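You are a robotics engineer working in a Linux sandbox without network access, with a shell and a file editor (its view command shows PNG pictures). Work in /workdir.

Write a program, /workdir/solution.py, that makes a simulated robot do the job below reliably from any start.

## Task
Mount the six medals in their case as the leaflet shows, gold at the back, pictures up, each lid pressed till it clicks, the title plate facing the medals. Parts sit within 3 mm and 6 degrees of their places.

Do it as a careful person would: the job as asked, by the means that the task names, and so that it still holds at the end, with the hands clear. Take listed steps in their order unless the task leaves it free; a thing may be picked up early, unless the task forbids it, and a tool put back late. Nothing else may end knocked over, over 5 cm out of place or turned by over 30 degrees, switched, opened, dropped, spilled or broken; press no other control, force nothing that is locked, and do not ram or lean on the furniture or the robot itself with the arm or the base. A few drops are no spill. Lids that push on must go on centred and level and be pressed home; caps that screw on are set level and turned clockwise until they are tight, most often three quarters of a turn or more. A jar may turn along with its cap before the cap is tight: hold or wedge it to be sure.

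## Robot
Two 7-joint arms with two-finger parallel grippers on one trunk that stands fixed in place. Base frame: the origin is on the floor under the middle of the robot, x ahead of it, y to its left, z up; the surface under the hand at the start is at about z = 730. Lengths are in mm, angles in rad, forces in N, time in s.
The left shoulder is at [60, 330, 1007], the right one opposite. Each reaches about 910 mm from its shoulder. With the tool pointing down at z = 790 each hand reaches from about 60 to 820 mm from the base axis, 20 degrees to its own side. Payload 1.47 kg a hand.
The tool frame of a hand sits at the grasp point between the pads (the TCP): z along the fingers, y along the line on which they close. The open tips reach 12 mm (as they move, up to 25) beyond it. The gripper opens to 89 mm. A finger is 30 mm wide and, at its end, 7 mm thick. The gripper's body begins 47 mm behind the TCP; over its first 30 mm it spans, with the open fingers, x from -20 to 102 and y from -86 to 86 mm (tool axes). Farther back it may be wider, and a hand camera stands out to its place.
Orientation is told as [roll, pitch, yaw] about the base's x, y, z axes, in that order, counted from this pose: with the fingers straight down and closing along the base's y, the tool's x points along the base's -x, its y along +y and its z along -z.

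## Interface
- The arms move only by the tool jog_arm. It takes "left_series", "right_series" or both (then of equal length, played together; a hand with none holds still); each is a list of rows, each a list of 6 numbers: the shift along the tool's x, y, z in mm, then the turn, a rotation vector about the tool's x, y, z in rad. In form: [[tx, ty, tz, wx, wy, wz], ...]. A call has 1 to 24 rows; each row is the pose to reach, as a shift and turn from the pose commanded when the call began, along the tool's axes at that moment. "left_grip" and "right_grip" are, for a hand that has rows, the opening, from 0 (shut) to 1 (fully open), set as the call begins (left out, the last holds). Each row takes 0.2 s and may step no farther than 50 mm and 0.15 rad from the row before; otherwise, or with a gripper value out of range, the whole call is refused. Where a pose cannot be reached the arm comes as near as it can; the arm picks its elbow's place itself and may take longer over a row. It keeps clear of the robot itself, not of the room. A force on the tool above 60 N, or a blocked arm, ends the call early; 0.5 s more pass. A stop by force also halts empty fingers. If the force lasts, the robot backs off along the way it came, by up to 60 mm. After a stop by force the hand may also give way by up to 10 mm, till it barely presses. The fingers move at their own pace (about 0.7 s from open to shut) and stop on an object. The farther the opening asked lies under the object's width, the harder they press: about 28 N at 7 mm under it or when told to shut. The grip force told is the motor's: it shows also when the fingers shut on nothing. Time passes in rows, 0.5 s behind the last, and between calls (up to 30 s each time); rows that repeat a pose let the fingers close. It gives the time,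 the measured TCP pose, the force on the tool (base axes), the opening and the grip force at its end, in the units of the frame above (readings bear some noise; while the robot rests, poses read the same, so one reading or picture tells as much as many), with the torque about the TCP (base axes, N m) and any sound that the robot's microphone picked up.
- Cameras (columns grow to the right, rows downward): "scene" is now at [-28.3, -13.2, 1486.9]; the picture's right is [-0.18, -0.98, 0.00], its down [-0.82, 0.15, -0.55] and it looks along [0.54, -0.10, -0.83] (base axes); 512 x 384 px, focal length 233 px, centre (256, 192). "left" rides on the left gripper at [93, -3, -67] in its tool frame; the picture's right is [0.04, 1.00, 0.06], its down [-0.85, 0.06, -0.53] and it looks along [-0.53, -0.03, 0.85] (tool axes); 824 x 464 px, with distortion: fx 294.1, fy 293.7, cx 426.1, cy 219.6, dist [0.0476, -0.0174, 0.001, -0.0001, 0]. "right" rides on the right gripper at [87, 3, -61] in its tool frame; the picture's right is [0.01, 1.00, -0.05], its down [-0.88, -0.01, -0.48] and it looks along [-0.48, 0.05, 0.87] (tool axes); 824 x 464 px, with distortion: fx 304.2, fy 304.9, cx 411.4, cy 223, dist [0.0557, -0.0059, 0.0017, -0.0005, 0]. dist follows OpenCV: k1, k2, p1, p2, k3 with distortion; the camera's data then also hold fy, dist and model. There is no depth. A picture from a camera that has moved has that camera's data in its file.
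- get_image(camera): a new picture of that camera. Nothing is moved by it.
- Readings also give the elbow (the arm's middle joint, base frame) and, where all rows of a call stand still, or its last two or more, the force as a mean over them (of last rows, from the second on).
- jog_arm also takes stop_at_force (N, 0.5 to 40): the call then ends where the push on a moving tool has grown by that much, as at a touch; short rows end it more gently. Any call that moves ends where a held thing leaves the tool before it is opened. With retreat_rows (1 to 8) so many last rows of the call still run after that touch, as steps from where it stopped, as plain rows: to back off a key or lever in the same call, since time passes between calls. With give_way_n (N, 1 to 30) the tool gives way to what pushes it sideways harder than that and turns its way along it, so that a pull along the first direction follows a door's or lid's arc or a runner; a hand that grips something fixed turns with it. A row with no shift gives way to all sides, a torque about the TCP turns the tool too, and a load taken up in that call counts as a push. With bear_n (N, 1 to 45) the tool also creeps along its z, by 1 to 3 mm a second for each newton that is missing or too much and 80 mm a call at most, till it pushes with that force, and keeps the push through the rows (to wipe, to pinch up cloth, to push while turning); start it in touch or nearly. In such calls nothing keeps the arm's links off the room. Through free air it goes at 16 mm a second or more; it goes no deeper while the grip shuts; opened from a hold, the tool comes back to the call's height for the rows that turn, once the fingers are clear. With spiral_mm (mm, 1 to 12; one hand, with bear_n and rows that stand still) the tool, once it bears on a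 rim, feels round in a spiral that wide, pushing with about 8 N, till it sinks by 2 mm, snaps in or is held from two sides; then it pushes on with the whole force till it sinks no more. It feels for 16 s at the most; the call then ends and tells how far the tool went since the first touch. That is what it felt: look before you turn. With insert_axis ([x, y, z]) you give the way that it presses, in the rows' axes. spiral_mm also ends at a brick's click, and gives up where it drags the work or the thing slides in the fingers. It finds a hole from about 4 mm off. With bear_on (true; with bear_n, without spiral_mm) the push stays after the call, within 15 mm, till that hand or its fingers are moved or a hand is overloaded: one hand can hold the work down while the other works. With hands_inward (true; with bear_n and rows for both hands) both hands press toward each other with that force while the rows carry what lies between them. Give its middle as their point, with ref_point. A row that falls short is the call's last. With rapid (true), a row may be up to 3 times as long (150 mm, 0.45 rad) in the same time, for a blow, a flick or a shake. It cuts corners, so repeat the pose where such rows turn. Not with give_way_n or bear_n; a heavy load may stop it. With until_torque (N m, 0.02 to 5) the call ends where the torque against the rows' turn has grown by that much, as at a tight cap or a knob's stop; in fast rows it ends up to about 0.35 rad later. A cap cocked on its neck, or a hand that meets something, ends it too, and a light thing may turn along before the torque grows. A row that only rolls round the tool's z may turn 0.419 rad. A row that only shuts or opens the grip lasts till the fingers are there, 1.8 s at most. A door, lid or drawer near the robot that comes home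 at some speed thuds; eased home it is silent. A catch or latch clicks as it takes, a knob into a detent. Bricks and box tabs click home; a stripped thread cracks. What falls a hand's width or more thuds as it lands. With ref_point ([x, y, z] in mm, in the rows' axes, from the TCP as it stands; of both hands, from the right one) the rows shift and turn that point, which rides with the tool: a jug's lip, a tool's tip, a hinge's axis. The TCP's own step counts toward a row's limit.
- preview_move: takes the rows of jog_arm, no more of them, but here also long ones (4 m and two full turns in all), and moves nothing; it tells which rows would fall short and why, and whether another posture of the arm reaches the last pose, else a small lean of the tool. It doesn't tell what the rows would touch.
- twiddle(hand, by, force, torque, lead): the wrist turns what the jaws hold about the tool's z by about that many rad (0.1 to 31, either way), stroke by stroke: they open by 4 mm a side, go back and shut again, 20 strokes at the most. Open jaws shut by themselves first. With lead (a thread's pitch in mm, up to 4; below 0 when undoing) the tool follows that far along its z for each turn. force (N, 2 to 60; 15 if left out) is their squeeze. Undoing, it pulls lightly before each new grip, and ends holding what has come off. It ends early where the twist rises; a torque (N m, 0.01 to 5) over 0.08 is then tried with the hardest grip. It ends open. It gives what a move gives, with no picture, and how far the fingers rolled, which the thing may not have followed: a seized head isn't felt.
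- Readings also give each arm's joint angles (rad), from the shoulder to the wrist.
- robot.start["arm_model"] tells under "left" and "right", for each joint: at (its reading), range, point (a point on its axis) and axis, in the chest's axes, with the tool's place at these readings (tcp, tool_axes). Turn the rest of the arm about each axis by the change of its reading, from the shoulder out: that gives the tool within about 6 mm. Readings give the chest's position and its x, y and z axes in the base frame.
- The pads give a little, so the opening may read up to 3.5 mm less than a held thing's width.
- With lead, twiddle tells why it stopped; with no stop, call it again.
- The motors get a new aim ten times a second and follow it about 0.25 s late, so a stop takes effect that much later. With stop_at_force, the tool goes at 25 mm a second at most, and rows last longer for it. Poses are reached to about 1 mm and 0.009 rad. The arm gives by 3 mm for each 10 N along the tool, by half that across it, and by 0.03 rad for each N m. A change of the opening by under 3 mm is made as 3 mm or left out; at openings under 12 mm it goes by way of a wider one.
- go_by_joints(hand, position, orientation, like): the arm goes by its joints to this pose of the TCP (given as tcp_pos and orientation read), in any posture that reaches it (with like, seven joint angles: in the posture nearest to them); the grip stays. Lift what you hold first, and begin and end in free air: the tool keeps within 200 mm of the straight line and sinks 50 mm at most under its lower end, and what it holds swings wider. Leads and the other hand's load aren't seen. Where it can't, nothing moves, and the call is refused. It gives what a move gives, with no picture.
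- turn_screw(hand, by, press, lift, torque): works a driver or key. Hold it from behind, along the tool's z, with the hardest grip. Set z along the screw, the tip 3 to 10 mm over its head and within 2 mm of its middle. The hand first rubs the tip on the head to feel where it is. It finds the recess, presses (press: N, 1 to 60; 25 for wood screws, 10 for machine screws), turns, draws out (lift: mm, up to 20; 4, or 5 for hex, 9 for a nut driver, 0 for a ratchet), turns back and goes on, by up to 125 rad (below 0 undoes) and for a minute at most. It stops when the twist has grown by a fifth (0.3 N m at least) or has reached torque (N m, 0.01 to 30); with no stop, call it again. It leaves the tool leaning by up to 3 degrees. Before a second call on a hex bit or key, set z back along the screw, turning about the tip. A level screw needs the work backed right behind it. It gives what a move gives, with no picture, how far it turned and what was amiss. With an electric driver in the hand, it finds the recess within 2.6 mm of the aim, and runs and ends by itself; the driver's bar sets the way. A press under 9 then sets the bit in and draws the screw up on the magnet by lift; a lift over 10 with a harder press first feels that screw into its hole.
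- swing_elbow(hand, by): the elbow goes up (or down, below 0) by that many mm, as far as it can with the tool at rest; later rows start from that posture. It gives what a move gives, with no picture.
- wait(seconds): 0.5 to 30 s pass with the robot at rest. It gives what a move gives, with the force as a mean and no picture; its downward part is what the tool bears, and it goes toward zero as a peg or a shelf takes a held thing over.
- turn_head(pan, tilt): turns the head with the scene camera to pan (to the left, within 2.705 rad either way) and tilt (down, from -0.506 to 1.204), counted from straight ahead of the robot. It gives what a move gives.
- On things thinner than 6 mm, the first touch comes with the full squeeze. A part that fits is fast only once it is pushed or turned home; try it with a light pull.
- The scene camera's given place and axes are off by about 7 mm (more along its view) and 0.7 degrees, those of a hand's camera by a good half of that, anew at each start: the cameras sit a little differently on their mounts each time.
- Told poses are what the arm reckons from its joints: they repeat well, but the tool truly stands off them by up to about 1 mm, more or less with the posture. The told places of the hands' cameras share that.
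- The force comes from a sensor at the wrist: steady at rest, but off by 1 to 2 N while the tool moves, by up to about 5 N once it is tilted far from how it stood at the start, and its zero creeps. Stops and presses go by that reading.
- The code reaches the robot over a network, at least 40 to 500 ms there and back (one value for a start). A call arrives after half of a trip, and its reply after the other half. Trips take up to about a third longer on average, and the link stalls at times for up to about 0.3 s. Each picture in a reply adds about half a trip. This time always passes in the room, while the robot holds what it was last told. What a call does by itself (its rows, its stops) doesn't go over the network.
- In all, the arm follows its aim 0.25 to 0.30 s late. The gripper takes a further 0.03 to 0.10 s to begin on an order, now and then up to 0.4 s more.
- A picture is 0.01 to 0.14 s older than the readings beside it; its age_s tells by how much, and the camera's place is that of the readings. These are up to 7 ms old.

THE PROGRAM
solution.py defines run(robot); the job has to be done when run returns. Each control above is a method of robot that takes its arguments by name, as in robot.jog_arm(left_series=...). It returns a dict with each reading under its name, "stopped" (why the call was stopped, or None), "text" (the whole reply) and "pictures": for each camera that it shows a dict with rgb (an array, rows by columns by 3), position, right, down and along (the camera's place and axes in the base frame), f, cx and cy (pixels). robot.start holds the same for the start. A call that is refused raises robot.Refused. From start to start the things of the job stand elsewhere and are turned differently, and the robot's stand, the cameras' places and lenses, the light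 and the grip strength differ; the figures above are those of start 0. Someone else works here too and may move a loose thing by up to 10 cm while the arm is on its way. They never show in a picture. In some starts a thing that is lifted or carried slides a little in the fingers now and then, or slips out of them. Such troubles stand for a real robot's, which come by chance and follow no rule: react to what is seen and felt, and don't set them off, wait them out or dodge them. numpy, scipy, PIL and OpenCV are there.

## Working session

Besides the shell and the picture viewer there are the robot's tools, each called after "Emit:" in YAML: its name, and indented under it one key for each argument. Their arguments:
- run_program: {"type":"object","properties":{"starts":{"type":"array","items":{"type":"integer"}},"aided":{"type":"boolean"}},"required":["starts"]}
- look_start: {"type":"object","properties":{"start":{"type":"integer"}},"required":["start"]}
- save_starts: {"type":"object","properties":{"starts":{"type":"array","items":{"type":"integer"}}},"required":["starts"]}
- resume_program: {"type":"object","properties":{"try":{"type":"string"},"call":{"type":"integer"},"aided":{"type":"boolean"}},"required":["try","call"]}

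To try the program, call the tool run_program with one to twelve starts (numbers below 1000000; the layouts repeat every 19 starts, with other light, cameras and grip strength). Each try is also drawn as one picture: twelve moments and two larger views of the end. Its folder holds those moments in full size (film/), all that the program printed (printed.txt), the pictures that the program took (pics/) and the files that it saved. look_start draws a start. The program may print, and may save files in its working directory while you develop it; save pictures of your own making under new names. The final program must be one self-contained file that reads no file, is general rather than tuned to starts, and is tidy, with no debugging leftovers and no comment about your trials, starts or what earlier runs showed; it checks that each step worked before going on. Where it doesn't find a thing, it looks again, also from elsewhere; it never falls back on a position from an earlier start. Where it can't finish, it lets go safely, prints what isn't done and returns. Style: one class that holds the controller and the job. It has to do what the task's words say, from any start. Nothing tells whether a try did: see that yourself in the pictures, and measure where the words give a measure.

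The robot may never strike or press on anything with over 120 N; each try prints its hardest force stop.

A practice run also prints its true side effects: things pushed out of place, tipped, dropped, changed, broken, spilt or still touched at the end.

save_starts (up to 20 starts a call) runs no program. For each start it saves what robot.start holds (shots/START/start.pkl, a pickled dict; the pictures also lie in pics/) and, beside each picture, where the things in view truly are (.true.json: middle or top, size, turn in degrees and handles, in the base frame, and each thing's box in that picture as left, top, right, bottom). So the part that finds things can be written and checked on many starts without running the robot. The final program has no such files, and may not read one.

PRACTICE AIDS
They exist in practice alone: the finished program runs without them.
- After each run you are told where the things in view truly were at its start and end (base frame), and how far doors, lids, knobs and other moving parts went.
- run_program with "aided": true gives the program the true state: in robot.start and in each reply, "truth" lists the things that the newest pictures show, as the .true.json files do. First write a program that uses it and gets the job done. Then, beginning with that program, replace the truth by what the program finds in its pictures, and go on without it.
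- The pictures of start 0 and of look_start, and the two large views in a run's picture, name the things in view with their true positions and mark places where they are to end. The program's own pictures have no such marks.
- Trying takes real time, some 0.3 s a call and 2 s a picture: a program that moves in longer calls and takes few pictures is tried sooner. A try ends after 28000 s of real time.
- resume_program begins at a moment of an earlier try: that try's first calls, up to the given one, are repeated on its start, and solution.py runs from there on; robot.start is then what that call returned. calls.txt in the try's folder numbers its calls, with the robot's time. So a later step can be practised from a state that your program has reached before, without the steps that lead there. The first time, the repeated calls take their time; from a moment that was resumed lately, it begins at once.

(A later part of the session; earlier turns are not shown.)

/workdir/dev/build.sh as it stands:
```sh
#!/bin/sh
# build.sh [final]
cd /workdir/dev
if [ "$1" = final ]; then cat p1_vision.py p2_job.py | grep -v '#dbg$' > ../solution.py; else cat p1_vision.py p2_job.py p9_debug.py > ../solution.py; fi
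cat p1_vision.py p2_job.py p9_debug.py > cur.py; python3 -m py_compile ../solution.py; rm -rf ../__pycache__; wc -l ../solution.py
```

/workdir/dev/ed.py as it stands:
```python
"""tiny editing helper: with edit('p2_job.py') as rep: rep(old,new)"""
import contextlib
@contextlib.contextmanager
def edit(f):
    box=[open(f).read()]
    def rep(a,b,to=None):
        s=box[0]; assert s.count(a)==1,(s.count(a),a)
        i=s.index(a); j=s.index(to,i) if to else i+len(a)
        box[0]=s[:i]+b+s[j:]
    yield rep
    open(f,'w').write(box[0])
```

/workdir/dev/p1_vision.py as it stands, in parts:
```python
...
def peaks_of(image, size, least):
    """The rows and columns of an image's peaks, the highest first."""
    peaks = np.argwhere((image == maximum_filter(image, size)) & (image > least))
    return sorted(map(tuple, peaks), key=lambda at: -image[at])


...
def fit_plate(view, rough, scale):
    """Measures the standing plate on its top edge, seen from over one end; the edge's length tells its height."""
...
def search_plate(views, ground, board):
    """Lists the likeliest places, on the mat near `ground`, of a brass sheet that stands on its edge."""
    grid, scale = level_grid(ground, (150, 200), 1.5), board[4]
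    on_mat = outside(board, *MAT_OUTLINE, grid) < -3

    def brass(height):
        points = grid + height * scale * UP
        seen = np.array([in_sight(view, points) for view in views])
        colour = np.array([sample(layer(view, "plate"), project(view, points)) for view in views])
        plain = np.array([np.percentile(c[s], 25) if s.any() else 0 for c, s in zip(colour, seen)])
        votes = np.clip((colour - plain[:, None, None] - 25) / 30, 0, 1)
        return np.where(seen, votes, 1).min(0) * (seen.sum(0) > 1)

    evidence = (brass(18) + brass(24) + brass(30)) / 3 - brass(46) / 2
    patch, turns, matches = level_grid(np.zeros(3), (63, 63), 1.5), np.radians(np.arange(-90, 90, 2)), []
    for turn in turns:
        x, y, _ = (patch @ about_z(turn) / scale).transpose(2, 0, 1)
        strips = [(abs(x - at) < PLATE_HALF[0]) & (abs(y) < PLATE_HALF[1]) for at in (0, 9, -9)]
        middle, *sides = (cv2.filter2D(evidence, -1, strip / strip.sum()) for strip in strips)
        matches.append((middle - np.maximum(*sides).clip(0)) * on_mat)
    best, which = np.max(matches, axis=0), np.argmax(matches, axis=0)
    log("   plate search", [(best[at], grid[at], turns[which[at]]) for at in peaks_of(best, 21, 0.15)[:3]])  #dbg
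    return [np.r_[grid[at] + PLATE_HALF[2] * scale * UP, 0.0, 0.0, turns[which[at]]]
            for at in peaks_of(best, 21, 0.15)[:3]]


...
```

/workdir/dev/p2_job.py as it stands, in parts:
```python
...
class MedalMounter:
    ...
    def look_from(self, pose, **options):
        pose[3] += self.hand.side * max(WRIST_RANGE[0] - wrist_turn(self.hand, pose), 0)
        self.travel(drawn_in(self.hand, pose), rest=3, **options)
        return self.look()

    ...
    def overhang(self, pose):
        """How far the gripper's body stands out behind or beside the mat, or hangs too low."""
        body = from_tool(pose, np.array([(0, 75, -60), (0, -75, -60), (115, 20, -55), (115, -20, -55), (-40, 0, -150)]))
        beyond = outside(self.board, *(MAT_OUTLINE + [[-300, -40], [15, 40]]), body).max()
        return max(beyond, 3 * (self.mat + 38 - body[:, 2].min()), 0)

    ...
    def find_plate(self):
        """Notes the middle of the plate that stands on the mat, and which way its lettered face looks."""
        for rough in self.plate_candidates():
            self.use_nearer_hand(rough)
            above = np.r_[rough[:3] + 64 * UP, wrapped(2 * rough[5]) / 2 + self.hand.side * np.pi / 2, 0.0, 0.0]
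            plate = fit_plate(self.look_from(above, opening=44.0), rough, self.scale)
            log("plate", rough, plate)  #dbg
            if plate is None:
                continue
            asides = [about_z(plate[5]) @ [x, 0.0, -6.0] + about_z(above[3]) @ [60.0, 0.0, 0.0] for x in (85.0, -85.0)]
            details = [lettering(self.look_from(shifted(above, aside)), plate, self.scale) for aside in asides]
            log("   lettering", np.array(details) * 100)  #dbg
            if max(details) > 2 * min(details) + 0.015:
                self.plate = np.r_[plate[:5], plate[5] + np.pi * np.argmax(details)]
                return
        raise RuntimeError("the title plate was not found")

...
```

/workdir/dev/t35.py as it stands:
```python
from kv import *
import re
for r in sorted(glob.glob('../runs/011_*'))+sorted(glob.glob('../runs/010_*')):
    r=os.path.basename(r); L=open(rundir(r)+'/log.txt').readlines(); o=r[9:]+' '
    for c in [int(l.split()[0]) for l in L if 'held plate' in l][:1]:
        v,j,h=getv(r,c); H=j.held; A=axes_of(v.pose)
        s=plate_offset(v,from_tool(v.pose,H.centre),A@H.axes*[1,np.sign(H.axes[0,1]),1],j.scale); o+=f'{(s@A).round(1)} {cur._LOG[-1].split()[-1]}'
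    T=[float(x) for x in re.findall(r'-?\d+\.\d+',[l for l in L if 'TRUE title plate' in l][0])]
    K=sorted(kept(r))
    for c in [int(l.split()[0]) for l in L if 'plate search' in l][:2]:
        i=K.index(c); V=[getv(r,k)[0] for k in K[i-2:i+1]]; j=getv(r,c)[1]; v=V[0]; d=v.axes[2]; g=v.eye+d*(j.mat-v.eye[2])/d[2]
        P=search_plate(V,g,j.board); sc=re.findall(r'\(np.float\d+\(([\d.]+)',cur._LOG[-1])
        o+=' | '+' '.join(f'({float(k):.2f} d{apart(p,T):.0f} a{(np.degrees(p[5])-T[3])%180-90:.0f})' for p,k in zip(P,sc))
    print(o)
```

```bash
cd /workdir/dev && time python3 t35.py 2>&1 | cut -c1-230
```

```text
104  | (0.53 d1 a1) (0.20 d171 a-7) (0.15 d105 a85) | (0.31 d13 a-17) (0.26 d132 a75) (0.23 d171 a-71)
16 [-0.8 -0.3  0.1] 0.22 | (0.72 d2 a0) (0.22 d185 a0) | (0.69 d5 a0)
39 [ 0.1 -0.5  0. ] 0.33 | (0.58 d2 a4) (0.19 d186 a0) | (0.75 d9 a2) (0.75 d8 a2) (0.75 d6 a2)
40 [-1.2  0.2 -0. ] 0.34 | (0.81 d5 a-2) (0.21 d203 a-4) (0.16 d149 a-4) | (0.91 d0 a0)
41 [-0.8  0.3 -0. ] 0.24 | (0.79 d3 a1) (0.27 d225 a7) (0.27 d227 a7) | (0.68 d1 a-1) (0.16 d21 a3)
43 [ 0.9  0.  -0. ] 0.26 | (0.59 d2 a0) (0.21 d192 a2) (0.21 d194 a2) | (0.56 d3 a2) (0.47 d396 a-88) (0.47 d396 a-88)
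45 [-0.8 -0.4 -0. ] 0.35 | (0.61 d3 a-1) (0.17 d183 a-3) (0.16 d164 a5) | (0.54 d4 a-1)
48 [-1.   1.   0.1] 0.17 | (0.73 d1 a2) (0.23 d56 a18) (0.22 d208 a20) | (0.78 d1 a0) (0.24 d27 a14)
51 [-0.9 -0.7  0. ] 0.31 | (0.78 d4 a0) (0.22 d38 a-12) (0.21 d214 a-12) | (0.72 d4 a0) (0.18 d35 a-14)
52 [-0.7 -0.6  0.2] 0.17 | (0.51 d3 a0) (0.18 d110 a-10) (0.17 d187 a-10) | (0.51 d2 a0) (0.17 d25 a-6)
56 [-1.2 -0.4 -0. ] 0.19 | (0.74 d1 a0) (0.17 d90 a0) (0.16 d199 a0) | (0.70 d1 a0)
63 [ 0.1  0.8 -0. ] 0.16 | (0.54 d14 a3) (0.19 d99 a-7) | (0.65 d5 a1)
0 [-0.6  1.   0. ] 0.22 | (0.72 d1 a-3) (0.23 d174 a19) (0.16 d32 a13) | (0.73 d2 a-3)
11 [-0.6 -0.  -0.3] 0.19 | (0.56 d0 a1) (0.43 d33 a1) (0.27 d180 a-3) | (0.53 d2 a1)
12 [-0.2  0.3 -0. ] 0.28 | (0.71 d1 a-1) (0.19 d186 a-5) | (0.66 d2 a-3)
13 [ 0.4  0.4 -0. ] 0.33 | (0.60 d2 a2) (0.36 d32 a-12) (0.36 d31 a-12) | (0.58 d4 a0) (0.34 d35 a-14)
14 [-0.7  0.2 -0.3] 0.39 | (0.58 d2 a2) (0.17 d195 a-16) | (0.55 d2 a0)
15 [0. 0. 0.] 0.35 | (0.67 d2 a1) | (0.63 d1 a1)
16  | (0.79 d3 a0) (0.22 d186 a0)
17 [-3.  -0.3  0. ] 0.25 | (0.72 d1 a-3) (0.18 d190 a9) (0.16 d145 a-69) | (0.73 d2 a-3)
18 [0. 0. 0.] 0.05 | (0.80 d3 a2) (0.22 d201 a0) (0.22 d202 a0) | (0.82 d2 a2)
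2 [-1.1  0.4 -0. ] 0.16 | (0.63 d9 a-2) (0.24 d204 a-4) (0.16 d86 a-4) | (0.70 d0 a2)
4 [ 0.   0.8 -0. ] 0.31 | (0.54 d1 a-1) (0.25 d61 a5) | (0.52 d2 a-1)
8 [ 0.  -0.8  0. ] 0.18 | (0.86 d2 a1) (0.25 d200 a5) (0.25 d198 a5) | (0.78 d3 a1)
real	0m32.423s
user	0m32.202s
sys	0m0.416s
```

```bash
cd /workdir/dev && python3 - <<'E'
from ed import edit
with edit('p1_vision.py') as rep:
    rep("""            for at in peaks_of(best, 21, 0.15)[:3]]


def lettering""","""            for at in peaks_of(best, 21, 0.28)[:3]]


def lettering""")
with edit('p2_job.py') as rep:
    rep("""            plate = fit_plate(self.look_from(above, opening=44.0), rough, self.scale)
""","""            if self.overhang(above):
                continue
            plate = fit_plate(self.look_from(above, opening=44.0), rough, self.scale)
""")
E
./build.sh; cp p1_vision.py p1_v012.bak; cp p2_job.py p2_v012.bak
```

```text
1634 ../solution.py
```

Emit:
run_program:
  starts: [104,43,123,125,128,122,116,117,118,126,129,131]

```text
start 104: the program ran to its end; ended at 1159 s after 651 calls; force stops 0; side effects: none; picture: runs/012_start104/film.png
truly, at the start (base frame, mm): large capsule middle [774.0, 363.0, 753.0], turned 10.0 degrees; large gold medal middle [545.0, 220.0, 758.0], turned -101.0 degrees; large capsule middle [691.0, -249.0, 753.0], turned -77.0 degrees; large silver medal middle [612.0, -325.0, 758.0], turned 75.0 degrees; medium capsule middle [484.0, 327.0, 753.0], turned -10.0 degrees; medium gold medal middle [561.0, 139.0, 758.0], turned 102.0 degrees; medium capsule middle [489.0, 160.0, 753.0], turned 60.0 degrees; medium silver medal middle [603.0, -240.0, 758.0], turned 110.0 degrees; small capsule middle [756.0, -440.0, 753.0], turned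 -77.0 degrees; small gold medal middle [535.0, 306.0, 758.0], turned 98.0 degrees; small capsule middle [650.0, 212.0, 753.0], turned -81.0 degrees; small silver medal middle [617.0, -409.0, 758.0], turned 85.0 degrees; title plate middle [564.0, -34.0, 765.0], turned 101.0 degrees; large capsule lid middle [800.0, -321.0, 751.0], turned 164.0 degrees; large capsule lid middle [612.0, 282.0, 751.0], turned 131.0 degrees; medium capsule lid middle [857.0, -375.0, 751.0], turned -9.0 degrees
truly, at the end (base frame, mm): large capsule middle [714.0, 42.0, 766.0], turned -5.0 degrees; large gold medal middle [714.0, 42.0, 769.0], turned -82.0 degrees; large capsule middle [640.0, 33.0, 766.0], turned -58.0 degrees; large silver medal middle [639.0, 33.0, 769.0], turned -82.0 degrees; medium capsule middle [722.0, -38.0, 766.0], turned -26.0 degrees; medium gold medal middle [723.0, -38.0, 769.0], turned -85.0 degrees; medium capsule middle [649.0, -47.0, 766.0], turned 62.0 degrees; medium silver medal middle [649.0, -47.0, 769.0], turned -81.0 degrees; small capsule middle [731.0, -111.0, 766.0], turned -50.0 degrees; small gold medal middle [731.0, -112.0, 769.0], turned -81.0 degrees; small capsule middle [658.0, -119.0, 766.0], turned -79.0 degrees; small silver medal middle [658.0, -120.0, 769.0], turned -81.0 degrees; title plate middle [774.0, -28.0, 783.0], turned -83.0 degrees; large capsule lid middle [640.0, 33.0, 772.0], turned -170.0 degrees; large capsule lid middle [714.0, 42.0, 772.0], turned 125.0 degrees; medium capsule lid middle [722.0, -38.0, 772.0], turned 8.0 degrees
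Looking again, because a part was no longer where it had been
Looking again, because a part was no longer where it had been
Looking again, because a part was no longer where it had been
The medals and the title plate are mounted.
calls 651 sim 1158.5 real 1688 cpu 75 {'get_image': 130.7, 'go_by_joints': 38.9, 'turn_head': 1.0, 'jog_arm': 1361.8, 'swing_elbow': 4.3}

start 43: the program ran to its end; ended at 957 s after 503 calls; force stops 0; side effects: none; picture: runs/012_start43/film.png
truly, at the start (base frame, mm): large capsule middle [409.0, 243.0, 740.0], turned 10.0 degrees; large gold medal middle [456.0, -294.0, 745.0], turned -119.0 degrees; large capsule middle [426.0, 356.0, 740.0], turned 172.0 degrees; large silver medal middle [476.0, 251.0, 745.0], turned -97.0 degrees; medium capsule middle [699.0, 124.0, 740.0], turned -16.0 degrees; medium gold medal middle [461.0, -212.0, 745.0], turned 90.0 degrees; medium capsule middle [516.0, -329.0, 740.0], turned 15.0 degrees; medium silver medal middle [477.0, 167.0, 745.0], turned 68.0 degrees; small capsule middle [647.0, 366.0, 740.0], turned -27.0 degrees; small gold medal middle [448.0, -370.0, 745.0], turned -102.0 degrees; small capsule middle [413.0, 136.0, 740.0], turned -95.0 degrees; small silver medal middle [482.0, 328.0, 745.0], turned 116.0 degrees; title plate middle [452.0, -21.0, 751.0], turned 88.0 degrees; large capsule lid middle [703.0, -301.0, 738.0], turned -98.0 degrees; large capsule lid middle [517.0, -211.0, 738.0], turned -57.0 degrees; medium capsule lid middle [579.0, -377.0, 738.0], turned -44.0 degrees
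truly, at the end (base frame, mm): large capsule middle [610.0, 45.0, 753.0], turned 3.0 degrees; large gold medal middle [609.0, 45.0, 755.0], turned -92.0 degrees; large capsule middle [538.0, 48.0, 753.0], turned 144.0 degrees; large silver medal middle [538.0, 48.0, 755.0], turned -93.0 degrees; medium capsule middle [535.0, -29.0, 753.0], turned -17.0 degrees; medium gold medal middle [606.0, -31.0, 755.0], turned -92.0 degrees; medium capsule middle [607.0, -32.0, 753.0], turned 31.0 degrees; medium silver medal middle [535.0, -29.0, 755.0], turned -91.0 degrees; small capsule middle [532.0, -100.0, 753.0], turned -65.0 degrees; small gold medal middle [603.0, -103.0, 755.0], turned -94.0 degrees; small capsule middle [603.0, -103.0, 753.0], turned -98.0 degrees; small silver medal middle [531.0, -101.0, 755.0], turned -87.0 degrees; title plate middle [657.0, -30.0, 769.0], turned -93.0 degrees; large capsule lid middle [538.0, 48.0, 758.0], turned -81.0 degrees; large capsule lid middle [610.0, 45.0, 758.0], turned -56.0 degrees; medium capsule lid middle [535.0, -29.0, 758.0], turned -20.0 degrees
The medals and the title plate are mounted.
calls 503 sim 957.1 real 1402 cpu 60 {'get_image': 112.0, 'go_by_joints': 23.3, 'turn_head': 1.0, 'jog_arm': 1162.0}

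start 123: the program ran to its end; ended at 1870 s after 1172 calls; force stops 0; side effects: none; picture: runs/012_start123/film.png
truly, at the start (base frame, mm): large capsule middle [774.0, 363.0, 753.0], turned 10.0 degrees; large gold medal middle [545.0, 220.0, 758.0], turned -101.0 degrees; large capsule middle [691.0, -249.0, 753.0], turned -77.0 degrees; large silver medal middle [612.0, -325.0, 758.0], turned 75.0 degrees; medium capsule middle [484.0, 327.0, 753.0], turned -10.0 degrees; medium gold medal middle [561.0, 139.0, 758.0], turned 102.0 degrees; medium capsule middle [489.0, 160.0, 753.0], turned 60.0 degrees; medium silver medal middle [603.0, -240.0, 758.0], turned 110.0 degrees; small capsule middle [756.0, -440.0, 753.0], turned -77.0 degrees; small gold medal middle [535.0, 306.0, 758.0], turned 98.0 degrees; small capsule middle [650.0, 212.0, 753.0], turned -81.0 degrees; small silver medal middle [617.0, -409.0, 758.0], turned 85.0 degrees; title plate middle [564.0, -34.0, 765.0], turned 101.0 degrees; large capsule lid middle [800.0, -321.0, 751.0], turned 164.0 degrees; large capsule lid middle [612.0, 282.0, 751.0], turned 131.0 degrees; medium capsule lid middle [857.0, -375.0, 751.0], turned -9.0 degrees
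truly, at the end (base frame, mm): large capsule middle [713.0, 42.0, 766.0], turned -7.0 degrees; large gold medal middle [713.0, 41.0, 769.0], turned -81.0 degrees; large capsule middle [639.0, 32.0, 766.0], turned -53.0 degrees; large silver medal middle [639.0, 33.0, 769.0], turned -81.0 degrees; medium capsule middle [721.0, -38.0, 766.0], turned -23.0 degrees; medium gold medal middle [721.0, -38.0, 769.0], turned -85.0 degrees; medium capsule middle [649.0, -47.0, 766.0], turned 61.0 degrees; medium silver medal middle [648.0, -47.0, 769.0], turned -84.0 degrees; small capsule middle [730.0, -112.0, 766.0], turned -51.0 degrees; small gold medal middle [730.0, -112.0, 769.0], turned -84.0 degrees; small capsule middle [657.0, -120.0, 766.0], turned -82.0 degrees; small silver medal middle [657.0, -119.0, 769.0], turned -82.0 degrees; title plate middle [618.0, 166.0, 765.0], turned -83.0 degrees; large capsule lid middle [639.0, 32.0, 772.0], turned -171.0 degrees; large capsule lid middle [713.0, 42.0, 772.0], turned 124.0 degrees; medium capsule lid middle [721.0, -38.0, 772.0], turned 9.0 degrees
Looking again, because stopped in row 8 (right hand): the held thing left the tool; the commanded pose is now the measured one
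Looking again, because the title plate did not go into its slot
Looking again, because the title plate did not meet the rim of its slot
Looking again, because the title plate did not go into its slot
Looking again, because the title plate did not go into its slot
Looking again, because the title plate did not go into its slot
Looking again, because the title plate did not go into its slot
Not done: title plate
calls 1172 sim 1870.2 real 2736 cpu 87 {'get_image': 207.3, 'go_by_joints': 42.2, 'turn_head': 1.0, 'jog_arm': 2366.4, 'swing_elbow': 2.3}

start 125: the program ran to its end; ended at 949 s after 541 calls; force stops 0; side effects: none; picture: runs/012_start125/film.png
truly, at the start (base frame, mm): large capsule middle [653.0, 321.0, 743.0], turned 107.0 degrees; large gold medal middle [536.0, -289.0, 747.0], turned 102.0 degrees; large capsule middle [450.0, 162.0, 740.0], turned 12.0 degrees; large silver medal middle [528.0, 280.0, 747.0], turned -113.0 degrees; medium capsule middle [713.0, 357.0, 743.0], turned -41.0 degrees; medium gold medal middle [530.0, 200.0, 747.0], turned -70.0 degrees; medium capsule middle [490.0, 328.0, 743.0], turned -117.0 degrees; medium silver medal middle [537.0, -203.0, 747.0], turned -112.0 degrees; small capsule middle [684.0, 161.0, 743.0], turned -52.0 degrees; small gold medal middle [532.0, -370.0, 747.0], turned 80.0 degrees; small capsule middle [477.0, 234.0, 743.0], turned 61.0 degrees; small silver medal middle [530.0, 364.0, 747.0], turned 87.0 degrees; title plate middle [485.0, -18.0, 754.0], turned 91.0 degrees; large capsule lid middle [790.0, -261.0, 741.0], turned 90.0 degrees; large capsule lid middle [632.0, -182.0, 741.0], turned 44.0 degrees; medium capsule lid middle [716.0, -375.0,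 741.0], turned -86.0 degrees
truly, at the end (base frame, mm): large capsule middle [678.0, 75.0, 756.0], turned 96.0 degrees; large gold medal middle [678.0, 74.0, 758.0], turned -90.0 degrees; large capsule middle [603.0, 75.0, 756.0], turned 15.0 degrees; large silver medal middle [603.0, 74.0, 758.0], turned -88.0 degrees; medium capsule middle [678.0, -7.0, 756.0], turned -62.0 degrees; medium gold medal middle [677.0, -7.0, 758.0], turned -89.0 degrees; medium capsule middle [603.0, -7.0, 756.0], turned 161.0 degrees; medium silver medal middle [603.0, -7.0, 758.0], turned -90.0 degrees; small capsule middle [678.0, -82.0, 756.0], turned -101.0 degrees; small gold medal middle [678.0, -82.0, 758.0], turned -89.0 degrees; small capsule middle [603.0, -83.0, 756.0], turned 56.0 degrees; small silver medal middle [603.0, -83.0, 758.0], turned -90.0 degrees; title plate middle [731.0, -3.0, 773.0], turned -90.0 degrees; large capsule lid middle [678.0, 75.0, 762.0], turned 103.0 degrees; large capsule lid middle [603.0, 75.0, 762.0], turned 48.0 degrees; medium capsule lid middle [603.0, -7.0, 762.0], turned -63.0 degrees
Looking again, because a part was not where it had been seen
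Looking again, because it found no way there; nothing moved
The medals and the title plate are mounted.
calls 540 sim 949.2 real 1325 cpu 66 {'get_image': 112.9, 'go_by_joints': 26.9, 'turn_head': 0.9, 'jog_arm': 1084.9, 'swing_elbow': 3.6}

start 128: the program ran to its end; ended at 1322 s after 767 calls; force stops 0; side effects: none; picture: runs/012_start128/film.png
truly, at the start (base frame, mm): large capsule middle [591.0, 338.0, 756.0], turned 101.0 degrees; large gold medal middle [583.0, -284.0, 761.0], turned -85.0 degrees; large capsule middle [783.0, -293.0, 756.0], turned 92.0 degrees; large silver medal middle [524.0, 261.0, 761.0], turned 68.0 degrees; medium capsule middle [453.0, 301.0, 756.0], turned -51.0 degrees; medium gold medal middle [573.0, -199.0, 761.0], turned -87.0 degrees; medium capsule middle [447.0, 172.0, 752.0], turned -74.0 degrees; medium silver medal middle [532.0, 177.0, 761.0], turned -97.0 degrees; small capsule middle [719.0, -368.0, 756.0], turned -120.0 degrees; small gold medal middle [596.0, -369.0, 761.0], turned 81.0 degrees; small silver medal middle [508.0, 341.0, 761.0], turned 116.0 degrees; title plate middle [511.0, -29.0, 767.0], turned 106.0 degrees; large capsule lid middle [601.0, 224.0, 754.0], turned 87.0 degrees; large capsule lid middle [682.0, -215.0, 754.0], turned 171.0 degrees; medium capsule lid middle [845.0, -341.0, 754.0], turned 34.0 degrees; medium capsule lid middle [694.0, -286.0, 754.0], turned -179.0 degrees
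truly, at the end (base frame, mm): large capsule middle [691.0, 81.0, 769.0], turned 87.0 degrees; large gold medal middle [691.0, 80.0, 771.0], turned -85.0 degrees; large capsule middle [619.0, 72.0, 769.0], turned 114.0 degrees; large silver medal middle [619.0, 71.0, 771.0], turned -84.0 degrees; medium capsule middle [701.0, 1.0, 769.0], turned -60.0 degrees; medium gold medal middle [701.0, 1.0, 771.0], turned -87.0 degrees; medium capsule middle [628.0, -6.0, 769.0], turned -72.0 degrees; medium silver medal middle [628.0, -6.0, 771.0], turned -84.0 degrees; small capsule middle [708.0, -71.0, 769.0], turned -101.0 degrees; small gold medal middle [708.0, -71.0, 771.0], turned -83.0 degrees; small capsule middle [635.0, -79.0, 769.0], turned -103.0 degrees; small silver medal middle [636.0, -78.0, 771.0], turned -83.0 degrees; title plate middle [509.0, -27.0, 758.0], turned 96.0 degrees; large capsule lid middle [691.0, 81.0, 774.0], turned 85.0 degrees; large capsule lid middle [619.0, 72.0, 774.0], turned -160.0 degrees; medium capsule lid middle [701.0, 1.0, 774.0], turned 55.0 degrees
Looking again, because the title plate was not found
Looking again, because the title plate was not found
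Looking again, because the title plate was not found
Looking again, because the title plate was not found
Looking again, because the title plate was not found
Looking again, because the title plate was not found
Looking again, because the title plate was not found
Not done: title plate
calls 767 sim 1322.3 real 1734 cpu 84 {'get_image': 180.8, 'go_by_joints': 75.0, 'turn_head': 1.1, 'jog_arm': 1324.3, 'swing_elbow': 1.1}

start 122: the program ran to its end; ended at 1164 s after 628 calls; force stops 0; side effects: none; picture: runs/012_start122/film.png
truly, at the start (base frame, mm): large capsule middle [780.0, 84.0, 746.0], turned 12.0 degrees; large gold medal middle [538.0, -352.0, 750.0], turned 100.0 degrees; large capsule middle [512.0, 103.0, 746.0], turned 68.0 degrees; large silver medal middle [586.0, 184.0, 750.0], turned 107.0 degrees; medium capsule middle [611.0, -379.0, 746.0], turned 137.0 degrees; medium gold medal middle [574.0, 100.0, 750.0], turned -73.0 degrees; medium capsule middle [816.0, 169.0, 746.0], turned 84.0 degrees; medium silver medal middle [548.0, -272.0, 750.0], turned -73.0 degrees; small capsule middle [739.0, -288.0, 746.0], turned 111.0 degrees; small gold medal middle [530.0, -421.0, 750.0], turned 77.0 degrees; small capsule middle [606.0, -482.0, 746.0], turned 71.0 degrees; small silver medal middle [590.0, 264.0, 750.0], turned -108.0 degrees; title plate middle [534.0, -80.0, 757.0], turned 85.0 degrees; large capsule lid middle [691.0, -355.0, 744.0], turned 9.0 degrees; large capsule lid middle [629.0, -267.0, 744.0], turned 174.0 degrees; medium capsule lid middle [759.0, -447.0, 744.0], turned 80.0 degrees
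truly, at the end (base frame, mm): large capsule middle [721.0, -19.0, 758.0], turned 7.0 degrees; large gold medal middle [721.0, -18.0, 760.0], turned -95.0 degrees; large capsule middle [651.0, -13.0, 758.0], turned 68.0 degrees; large silver medal middle [651.0, -13.0, 760.0], turned -92.0 degrees; medium capsule middle [715.0, -95.0, 758.0], turned 156.0 degrees; medium gold medal middle [715.0, -96.0, 760.0], turned -95.0 degrees; medium capsule middle [645.0, -88.0, 758.0], turned 45.0 degrees; medium silver medal middle [645.0, -88.0, 760.0], turned -94.0 degrees; small capsule middle [709.0, -166.0, 758.0], turned 120.0 degrees; small gold medal middle [709.0, -166.0, 760.0], turned -96.0 degrees; small capsule middle [639.0, -160.0, 758.0], turned 116.0 degrees; small silver medal middle [639.0, -160.0, 760.0], turned -93.0 degrees; title plate middle [765.0, -96.0, 774.0], turned -95.0 degrees; large capsule lid middle [721.0, -19.0, 763.0], turned 26.0 degrees; large capsule lid middle [651.0, -13.0, 763.0], turned -177.0 degrees; medium capsule lid middle [715.0, -95.0, 763.0], turned 108.0 degrees
Looking again, because a part was no longer where it had been
The medals and the title plate are mounted.
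calls 628 sim 1164.1 real 1702 cpu 66 {'get_image': 137.3, 'go_by_joints': 37.8, 'turn_head': 1.1, 'jog_arm': 1386.6, 'swing_elbow': 8.0}

start 116: the program ran to its end; ended at 839 s after 485 calls; force stops 0; side effects: none; picture: runs/012_start116/film.png
truly, at the start (base frame, mm): large capsule middle [518.0, 301.0, 744.0], turned 46.0 degrees; large gold medal middle [386.0, 371.0, 749.0], turned -75.0 degrees; large capsule middle [628.0, 333.0, 744.0], turned 50.0 degrees; large silver medal middle [420.0, -161.0, 749.0], turned 59.0 degrees; medium capsule middle [616.0, 523.0, 744.0], turned -179.0 degrees; medium gold medal middle [393.0, 284.0, 749.0], turned -114.0 degrees; medium capsule middle [322.0, 438.0, 744.0], turned -176.0 degrees; medium silver medal middle [422.0, -84.0, 749.0], turned 71.0 degrees; small capsule middle [509.0, -290.0, 744.0], turned -108.0 degrees; small gold medal middle [377.0, 445.0, 749.0], turned 97.0 degrees; small capsule middle [646.0, -97.0, 744.0], turned -5.0 degrees; small silver medal middle [433.0, -239.0, 749.0], turned -93.0 degrees; title plate middle [377.0, 101.0, 755.0], turned 94.0 degrees; large capsule lid middle [611.0, -175.0, 742.0], turned -5.0 degrees; large capsule lid middle [483.0, -64.0, 742.0], turned -21.0 degrees; medium capsule lid middle [617.0, -240.0, 742.0], turned -127.0 degrees
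truly, at the end (base frame, mm): large capsule middle [535.0, 185.0, 756.0], turned 35.0 degrees; large gold medal middle [535.0, 184.0, 759.0], turned -86.0 degrees; large capsule middle [464.0, 180.0, 756.0], turned 26.0 degrees; large silver medal middle [464.0, 181.0, 759.0], turned -86.0 degrees; medium capsule middle [470.0, 104.0, 756.0], turned 149.0 degrees; medium gold medal middle [540.0, 110.0, 759.0], turned -85.0 degrees; medium capsule middle [540.0, 109.0, 756.0], turned 148.0 degrees; medium silver medal middle [470.0, 104.0, 759.0], turned -85.0 degrees; small capsule middle [474.0, 34.0, 756.0], turned -58.0 degrees; small gold medal middle [545.0, 39.0, 759.0], turned -85.0 degrees; small capsule middle [545.0, 40.0, 756.0], turned -5.0 degrees; small silver medal middle [474.0, 34.0, 759.0], turned -85.0 degrees; title plate middle [589.0, 117.0, 773.0], turned -86.0 degrees; large capsule lid middle [464.0, 180.0, 762.0], turned 34.0 degrees; large capsule lid middle [535.0, 185.0, 762.0], turned -21.0 degrees; medium capsule lid middle [470.0, 104.0, 762.0], turned -113.0 degrees
The medals and the title plate are mounted.
calls 485 sim 838.5 real 1251 cpu 67 {'get_image': 105.7, 'go_by_joints': 21.2, 'turn_head': 0.9, 'jog_arm': 985.0}

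start 117: the program ran to its end; ended at 910 s after 532 calls; force stops 0; side effects: none; picture: runs/012_start117/film.png
truly, at the start (base frame, mm): large capsule middle [403.0, 164.0, 738.0], turned 43.0 degrees; large gold medal middle [457.0, 284.0, 742.0], turned -126.0 degrees; large capsule middle [512.0, 386.0, 738.0], turned 178.0 degrees; large silver medal middle [441.0, -244.0, 742.0], turned 124.0 degrees; medium capsule middle [411.0, 356.0, 738.0], turned -58.0 degrees; medium gold medal middle [448.0, -174.0, 742.0], turned 80.0 degrees; medium capsule middle [488.0, -339.0, 738.0], turned -105.0 degrees; medium silver medal middle [453.0, 204.0, 742.0], turned -75.0 degrees; small capsule middle [451.0, -389.0, 738.0], turned 36.0 degrees; small gold medal middle [460.0, 366.0, 742.0], turned -87.0 degrees; small capsule middle [649.0, 396.0, 738.0], turned 38.0 degrees; small silver medal middle [441.0, -330.0, 742.0], turned -65.0 degrees; title plate middle [407.0, 41.0, 748.0], turned 83.0 degrees; large capsule lid middle [635.0, -275.0, 735.0], turned -129.0 degrees; large capsule lid middle [522.0, -182.0, 735.0], turned -81.0 degrees; medium capsule lid middle [636.0, -344.0, 735.0], turned 177.0 degrees
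truly, at the end (base frame, mm): large capsule middle [591.0, 86.0, 750.0], turned 43.0 degrees; large gold medal middle [591.0, 87.0, 752.0], turned -93.0 degrees; large capsule middle [519.0, 87.0, 750.0], turned 150.0 degrees; large silver medal middle [519.0, 87.0, 752.0], turned -92.0 degrees; medium capsule middle [588.0, 9.0, 750.0], turned -83.0 degrees; medium gold medal middle [588.0, 9.0, 752.0], turned -92.0 degrees; medium capsule middle [516.0, 12.0, 750.0], turned -86.0 degrees; medium silver medal middle [515.0, 12.0, 752.0], turned -90.0 degrees; small capsule middle [515.0, -60.0, 750.0], turned 90.0 degrees; small gold medal middle [585.0, -63.0, 752.0], turned -92.0 degrees; small capsule middle [585.0, -63.0, 750.0], turned 10.0 degrees; small silver medal middle [515.0, -59.0, 752.0], turned -90.0 degrees; title plate middle [638.0, 11.0, 766.0], turned -92.0 degrees; large capsule lid middle [519.0, 87.0, 755.0], turned -100.0 degrees; large capsule lid middle [591.0, 86.0, 755.0], turned -82.0 degrees; medium capsule lid middle [588.0, 9.0, 755.0], turned -165.0 degrees
Looking again, because a part was not where it had been seen
The medals and the title plate are mounted.
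calls 532 sim 910.3 real 1327 cpu 69 {'get_image': 112.4, 'go_by_joints': 25.0, 'turn_head': 0.9, 'jog_arm': 1053.1}

start 118: the program ran to its end; ended at 1504 s after 722 calls; force stops 0; side effects: none; picture: runs/012_start118/film.png
truly, at the start (base frame, mm): large capsule middle [470.0, 333.0, 753.0], turned -152.0 degrees; large gold medal middle [556.0, -172.0, 757.0], turned -94.0 degrees; large capsule middle [676.0, 358.0, 753.0], turned -21.0 degrees; large silver medal middle [515.0, 375.0, 757.0], turned 95.0 degrees; medium capsule middle [755.0, 324.0, 753.0], turned 7.0 degrees; medium gold medal middle [549.0, -91.0, 757.0], turned -98.0 degrees; medium capsule middle [629.0, 274.0, 753.0], turned -31.0 degrees; medium silver medal middle [521.0, 298.0, 757.0], turned -71.0 degrees; small capsule middle [641.0, 496.0, 753.0], turned 100.0 degrees; small gold medal middle [555.0, -252.0, 757.0], turned -88.0 degrees; small capsule middle [461.0, 475.0, 753.0], turned 163.0 degrees; small silver medal middle [508.0, 457.0, 757.0], turned 93.0 degrees; title plate middle [516.0, 105.0, 764.0], turned 89.0 degrees; large capsule lid middle [760.0, -98.0, 751.0], turned 68.0 degrees; large capsule lid middle [635.0, -96.0, 751.0], turned 26.0 degrees; medium capsule lid middle [762.0, -247.0, 751.0], turned -132.0 degrees
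truly, at the end (base frame, mm): large capsule middle [593.0, 183.0, 766.0], turned -164.0 degrees; large gold medal middle [668.0, 188.0, 768.0], turned -86.0 degrees; large capsule middle [667.0, 188.0, 766.0], turned -37.0 degrees; large silver medal middle [594.0, 183.0, 768.0], turned -87.0 degrees; medium capsule middle [673.0, 110.0, 766.0], turned -7.0 degrees; medium gold medal middle [673.0, 109.0, 768.0], turned -86.0 degrees; medium capsule middle [600.0, 105.0, 766.0], turned -85.0 degrees; medium silver medal middle [530.0, 289.0, 755.0], turned -95.0 degrees; small capsule middle [678.0, 36.0, 766.0], turned 69.0 degrees; small gold medal middle [677.0, 36.0, 768.0], turned -83.0 degrees; small capsule middle [605.0, 31.0, 766.0], turned 45.0 degrees; small silver medal middle [605.0, 31.0, 768.0], turned -87.0 degrees; title plate middle [516.0, 105.0, 764.0], turned 89.0 degrees; large capsule lid middle [760.0, -98.0, 751.0], turned 68.0 degrees; large capsule lid middle [635.0, -96.0, 751.0], turned 26.0 degrees; medium capsule lid middle [762.0, -247.0, 751.0], turned -132.0 degrees
Looking again, because a part was no longer where it had been
Looking again, because a part was no longer where it had been
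Looking again, because a part was no longer where it had been
Looking again, because a part was no longer where it had been
Looking again, because a part was not where it had been seen
Looking again, because a part was no longer where it had been
Looking again, because a part was no longer where it had been
Looking again, because a part was no longer where it had been
Looking again, because the fingers did not get hold of a part
Looking again, because a part was not where it had been seen
Looking again, because a part was no longer where it had been
Looking again, because a part was no longer where it had been
Looking again, because a part was not where it had been seen
Looking again, because the case was no longer where it had been
Looking again, because a part was no longer where it had been
Looking again, because a part was not where it had been seen
Not done: lid of the large gold place, lid of the medium gold place, lid of the small gold place, lid of the large silver place, medal of the medium silver place, lid of the medium silver place, lid of the small silver place, title plate
calls 722 sim 1503.7 real 1872 cpu 307 {'get_image': 207.1, 'go_by_joints': 96.7, 'turn_head': 1.1, 'jog_arm': 1186.6, 'swing_elbow': 1.3}

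start 126: the program ran to its end; ended at 990 s after 517 calls; force stops 0; side effects: none; picture: runs/012_start126/film.png
truly, at the start (base frame, mm): large capsule middle [591.0, 249.0, 754.0], turned -127.0 degrees; large gold medal middle [434.0, -198.0, 758.0], turned -122.0 degrees; large capsule middle [342.0, 437.0, 754.0], turned 2.0 degrees; large silver medal middle [405.0, 348.0, 758.0], turned 75.0 degrees; medium capsule middle [520.0, 467.0, 754.0], turned -132.0 degrees; medium gold medal middle [415.0, 267.0, 758.0], turned -94.0 degrees; medium capsule middle [533.0, -175.0, 754.0], turned 83.0 degrees; medium silver medal middle [434.0, -120.0, 758.0], turned -72.0 degrees; small capsule middle [504.0, 361.0, 754.0], turned 94.0 degrees; small gold medal middle [405.0, 431.0, 758.0], turned -88.0 degrees; small capsule middle [341.0, 327.0, 754.0], turned -18.0 degrees; small silver medal middle [444.0, -282.0, 758.0], turned 69.0 degrees; title plate middle [393.0, 75.0, 765.0], turned 93.0 degrees; large capsule lid middle [673.0, -248.0, 752.0], turned 40.0 degrees; large capsule lid middle [496.0, -88.0, 752.0], turned -122.0 degrees; medium capsule lid middle [612.0, -261.0, 752.0], turned -153.0 degrees
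truly, at the end (base frame, mm): large capsule middle [560.0, 159.0, 766.0], turned 174.0 degrees; large gold medal middle [560.0, 159.0, 769.0], turned -87.0 degrees; large capsule middle [486.0, 156.0, 766.0], turned -33.0 degrees; large silver medal middle [486.0, 156.0, 769.0], turned -85.0 degrees; medium capsule middle [563.0, 81.0, 766.0], turned -165.0 degrees; medium gold medal middle [563.0, 80.0, 769.0], turned -84.0 degrees; medium capsule middle [491.0, 77.0, 766.0], turned 88.0 degrees; medium silver medal middle [491.0, 77.0, 769.0], turned -85.0 degrees; small capsule middle [494.0, 3.0, 766.0], turned 75.0 degrees; small gold medal middle [567.0, 7.0, 769.0], turned -86.0 degrees; small capsule middle [567.0, 7.0, 766.0], turned -31.0 degrees; small silver medal middle [494.0, 3.0, 769.0], turned -85.0 degrees; title plate middle [615.0, 88.0, 783.0], turned -87.0 degrees; large capsule lid middle [486.0, 156.0, 772.0], turned 55.0 degrees; large capsule lid middle [560.0, 159.0, 772.0], turned -79.0 degrees; medium capsule lid middle [563.0, 81.0, 772.0], turned -139.0 degrees
Looking again, because stopped in row 5 (right hand): the held thing left the tool; the commanded pose is now the measured one
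The medals and the title plate are mounted.
calls 517 sim 990.3 real 1416 cpu 62 {'get_image': 123.8, 'go_by_joints': 25.2, 'turn_head': 1.0, 'jog_arm': 1174.1}

start 129: the program ran to its end; ended at 939 s after 508 calls; force stops 0; side effects: none; picture: runs/012_start129/film.png
truly, at the start (base frame, mm): large capsule middle [603.0, 293.0, 749.0], turned -124.0 degrees; large gold medal middle [443.0, 367.0, 753.0], turned -98.0 degrees; large capsule middle [515.0, 386.0, 749.0], turned 113.0 degrees; large silver medal middle [487.0, -175.0, 753.0], turned -91.0 degrees; medium capsule middle [656.0, -260.0, 749.0], turned 154.0 degrees; medium gold medal middle [476.0, -89.0, 753.0], turned 86.0 degrees; medium capsule middle [373.0, 304.0, 746.0], turned -49.0 degrees; medium silver medal middle [453.0, 283.0, 753.0], turned 112.0 degrees; small capsule middle [680.0, -99.0, 749.0], turned -169.0 degrees; small gold medal middle [492.0, -253.0, 753.0], turned -58.0 degrees; small capsule middle [521.0, 448.0, 749.0], turned -100.0 degrees; small silver medal middle [439.0, 446.0, 753.0], turned 112.0 degrees; title plate middle [429.0, 94.0, 760.0], turned 93.0 degrees; large capsule lid middle [696.0, -159.0, 747.0], turned -88.0 degrees; large capsule lid middle [553.0, -99.0, 747.0], turned 108.0 degrees; medium capsule lid middle [633.0, 502.0, 747.0], turned 169.0 degrees
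truly, at the end (base frame, mm): large capsule middle [600.0, 184.0, 761.0], turned -135.0 degrees; large gold medal middle [600.0, 184.0, 764.0], turned -87.0 degrees; large capsule middle [529.0, 178.0, 761.0], turned 83.0 degrees; large silver medal middle [529.0, 179.0, 764.0], turned -85.0 degrees; medium capsule middle [533.0, 101.0, 761.0], turned 171.0 degrees; medium gold medal middle [606.0, 106.0, 764.0], turned -85.0 degrees; medium capsule middle [605.0, 106.0, 761.0], turned -54.0 degrees; medium silver medal middle [533.0, 101.0, 764.0], turned -86.0 degrees; small capsule middle [539.0, 29.0, 761.0], turned -129.0 degrees; small gold medal middle [610.0, 35.0, 764.0], turned -85.0 degrees; small capsule middle [610.0, 35.0, 761.0], turned -129.0 degrees; small silver medal middle [539.0, 29.0, 764.0], turned -85.0 degrees; title plate middle [655.0, 114.0, 778.0], turned -86.0 degrees; large capsule lid middle [600.0, 184.0, 767.0], turned -80.0 degrees; large capsule lid middle [529.0, 178.0, 767.0], turned 105.0 degrees; medium capsule lid middle [533.0, 101.0, 767.0], turned 137.0 degrees
The medals and the title plate are mounted.
calls 508 sim 939.2 real 1376 cpu 67 {'get_image': 115.6, 'go_by_joints': 26.2, 'turn_head': 1.0, 'jog_arm': 1072.5, 'swing_elbow': 1.2}

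start 131: the program ran to its end; ended at 949 s after 521 calls; force stops 0; side effects: none; picture: runs/012_start131/film.png
truly, at the start (base frame, mm): large capsule middle [588.0, 277.0, 754.0], turned 115.0 degrees; large gold medal middle [487.0, -323.0, 758.0], turned 79.0 degrees; large capsule middle [672.0, 229.0, 754.0], turned -138.0 degrees; large silver medal middle [488.0, 231.0, 758.0], turned 78.0 degrees; medium capsule middle [561.0, 131.0, 754.0], turned -101.0 degrees; medium gold medal middle [480.0, 143.0, 758.0], turned -65.0 degrees; medium capsule middle [399.0, 338.0, 749.0], turned 42.0 degrees; medium silver medal middle [486.0, -244.0, 758.0], turned -83.0 degrees; small capsule middle [714.0, 104.0, 754.0], turned -86.0 degrees; small gold medal middle [489.0, 308.0, 758.0], turned -112.0 degrees; small capsule middle [717.0, 319.0, 754.0], turned 147.0 degrees; small silver medal middle [484.0, -401.0, 758.0], turned -106.0 degrees; title plate middle [431.0, -41.0, 765.0], turned 75.0 degrees; large capsule lid middle [710.0, -306.0, 752.0], turned 30.0 degrees; large capsule lid middle [605.0, -249.0, 752.0], turned -55.0 degrees; medium capsule lid middle [655.0, -392.0, 752.0], turned -164.0 degrees
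truly, at the end (base frame, mm): large capsule middle [553.0, 29.0, 766.0], turned 101.0 degrees; large gold medal middle [627.0, 28.0, 769.0], turned -90.0 degrees; large capsule middle [627.0, 29.0, 766.0], turned -147.0 degrees; large silver medal middle [553.0, 28.0, 769.0], turned -88.0 degrees; medium capsule middle [626.0, -50.0, 766.0], turned -102.0 degrees; medium gold medal middle [626.0, -50.0, 769.0], turned -91.0 degrees; medium capsule middle [553.0, -50.0, 766.0], turned -137.0 degrees; medium silver medal middle [553.0, -50.0, 769.0], turned -91.0 degrees; small capsule middle [553.0, -123.0, 766.0], turned -85.0 degrees; small gold medal middle [626.0, -124.0, 769.0], turned -90.0 degrees; small capsule middle [625.0, -124.0, 766.0], turned 128.0 degrees; small silver medal middle [552.0, -123.0, 769.0], turned -93.0 degrees; title plate middle [678.0, -47.0, 783.0], turned -90.0 degrees; large capsule lid middle [553.0, 29.0, 772.0], turned 47.0 degrees; large capsule lid middle [627.0, 29.0, 772.0], turned -45.0 degrees; medium capsule lid middle [553.0, -50.0, 772.0], turned -139.0 degrees
The medals and the title plate are mounted.
calls 521 sim 949.2 real 1399 cpu 57 {'get_image': 118.3, 'go_by_joints': 20.4, 'turn_head': 1.0, 'jog_arm': 1140.3}
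```

```bash
cd /workdir/dev; python3 st.py 012 | cut -c1-900; grep -n "plate" ../runs/012_start128/log.txt | head -20 | cut -c1-260
```

```text
43 457 held lid 1.32,-0.04 tilt 0.00 s0.88
104 143 held capsule 0.08,-3.16 tilt 0.02 s0.77; 204 held capsule 1.62,-0.81 tilt 0.00 s0.91; 318 TROUBLE a part was no longer where it had been; 356 TROUBLE a part was no longer where it had been; 380 held medal 0.57,0.57 tilt 0.01 s0.58; 392 TROUBLE a part was no longer where it had been; 435 held lid 2.25,-0.34 tilt 0.01 s0.93
116 
117 444 TROUBLE a part was not where it had been seen
118 122 held capsule -0.57,4.26 tilt 0.04 s0.88; 122 TROUBLE in insert elf.measure_held(view); 139 held capsule -0.65,-2.21 tilt 0.01 s0.89; 158 held capsule -0.51,-2.34 tilt 0.01 s0.91; 178 held capsule -0.0,-1.95 tilt 0.02 s0.8; 216 held capsule -0.84,-1.86 tilt 0.01 s0.82; 255 TROUBLE a part was no longer where it had been; 295 TROUBLE a part was no longer where it had been; 315 TROUBLE a part was no longer where it had been; 335 TROUBLE a part was no longer where it had been; 388 TROUBLE a part was not where it had been seen; 404 TROUBLE a part was no longer where it had been; 428 held medal -1.31,-1.35 tilt 0.02 s0.84; 440 TROUBLE a part was no longer where it had been; 457 TROUBLE a part was no longer where it had been; 486 TROUBLE none known silver; 517 TROUBLE the fingers did not get hold of a part; 530 TROUBLE a part was not where it had been seen; 539 TROUBLE none known silver;
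122 404 held lid 1.37,-0.28 tilt 0.01 s0.93; 531 TROUBLE a part was no longer where it had been
123 271 NOT SEATED; 392 TROUBLE in insert ove; 392 TROUBLE stopped in row 8 (right hand): the held thing left the tool; th; 509 held lid 1.45,-0.4 tilt 0.00 s0.92; 691 TROUBLE the title plate did not go into its slot; 718 TROUBLE the title plate did not meet the rim of its slot; 830 TROUBLE the title plate did not go into its slot; 941 TROUBLE the title plate did not go into its slot; 1053 TROUBLE the title plate did not go into its slot; 1165 TROUBLE the title plate did not go into its slot
125 113 TROUBLE a part was not where it had been seen; 340 TROUBLE it found no way there; nothing moved Traceback (most recent cal
126 424 TROUBLE in insert ove; 424 TROUBLE stopped in row 5 (right hand): the held thing left the tool; th
128 396 held lid 1.48,-0.18 tilt 0.00 s0.95; 533 TROUBLE the title plate was not found; 570 TROUBLE the title plate was not found; 611 TROUBLE the title plate was not found; 648 TROUBLE the title plate was not found; 687 TROUBLE the title plate was not found; 726 TROUBLE the title plate was not found; 763 TROUBLE the title plate was not found
129 
131 451 held lid 1.4,-0.22 tilt 0.01 s0.92
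794:  62    plate search [(np.float32(0.48365235), array([513.333, -24.878, 750.073]), np.float64(0.3141592653589793))]
795:  64    plate edge 0.99 8.61
796:  64 plate [513.33 -24.88 767.44 0.000 0.000 0.314] [510.82 -27.76 767.12 0.000 0.000 0.279]
1095: 507    plate edge 0.25 1.97
1096: 507 plate [510.82 -27.76 767.12 0.000 0.000 0.279] None
1097: 513    plate search [(np.float32(0.2105), array([505.833, -24.878, 750.09 ]), np.float64(-0.13962634015954636))]
1099: 521    plate search [(np.float32(0.64217997), array([520.402,  -7.802, 749.773]), np.float64(0.0)), (np.float32(0.18149509), array([469.402, 386.698, 749.773]), np.float64(-1.5009831567151235))]
1100: 523    plate edge 0.31 0.63
1101: 523 plate [520.40 -7.80 767.14 0.000 0.000 0.000] None
1103: 531    plate search [(np.float32(0.4339425), array([519.278, -19.359, 750.09 ]), np.float64(0.06981317007977318)), (np.float32(0.29605934), array([ 651.278, -404.859,  750.09 ]), np.float64(-1.5707963267948966)), (np.float32(0.2550394), array([753.278,  
1104: 533    plate edge 0.41 2.39
1105: 533 plate [519.28 -19.36 767.46 0.000 0.000 0.070] None
1106: 533 TROUBLE the title plate was not found 
1124: 544    plate edge 0.24 1.87
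1125: 544 plate [510.82 -27.76 767.12 0.000 0.000 0.279] None
1126: 550    plate search [(np.float32(0.21920931), array([508.833, -15.878, 749.983]), np.float64(-0.13962634015954636))]
1128: 558    plate search [(np.float32(0.60859203), array([518.902, -10.802, 749.773]), np.float64(0.0)), (np.float32(0.26134), array([484.402,  32.698, 749.773]), np.float64(1.117010721276371))]
1129: 560    plate edge 0.33 1.41
1130: 560 plate [518.90 -10.80 767.14 0.000 0.000 0.000] None
1132: 568    plate search [(np.float32(0.42459068), array([522.278, -19.359, 749.983]), np.float64(0.03490658503988659))]
```

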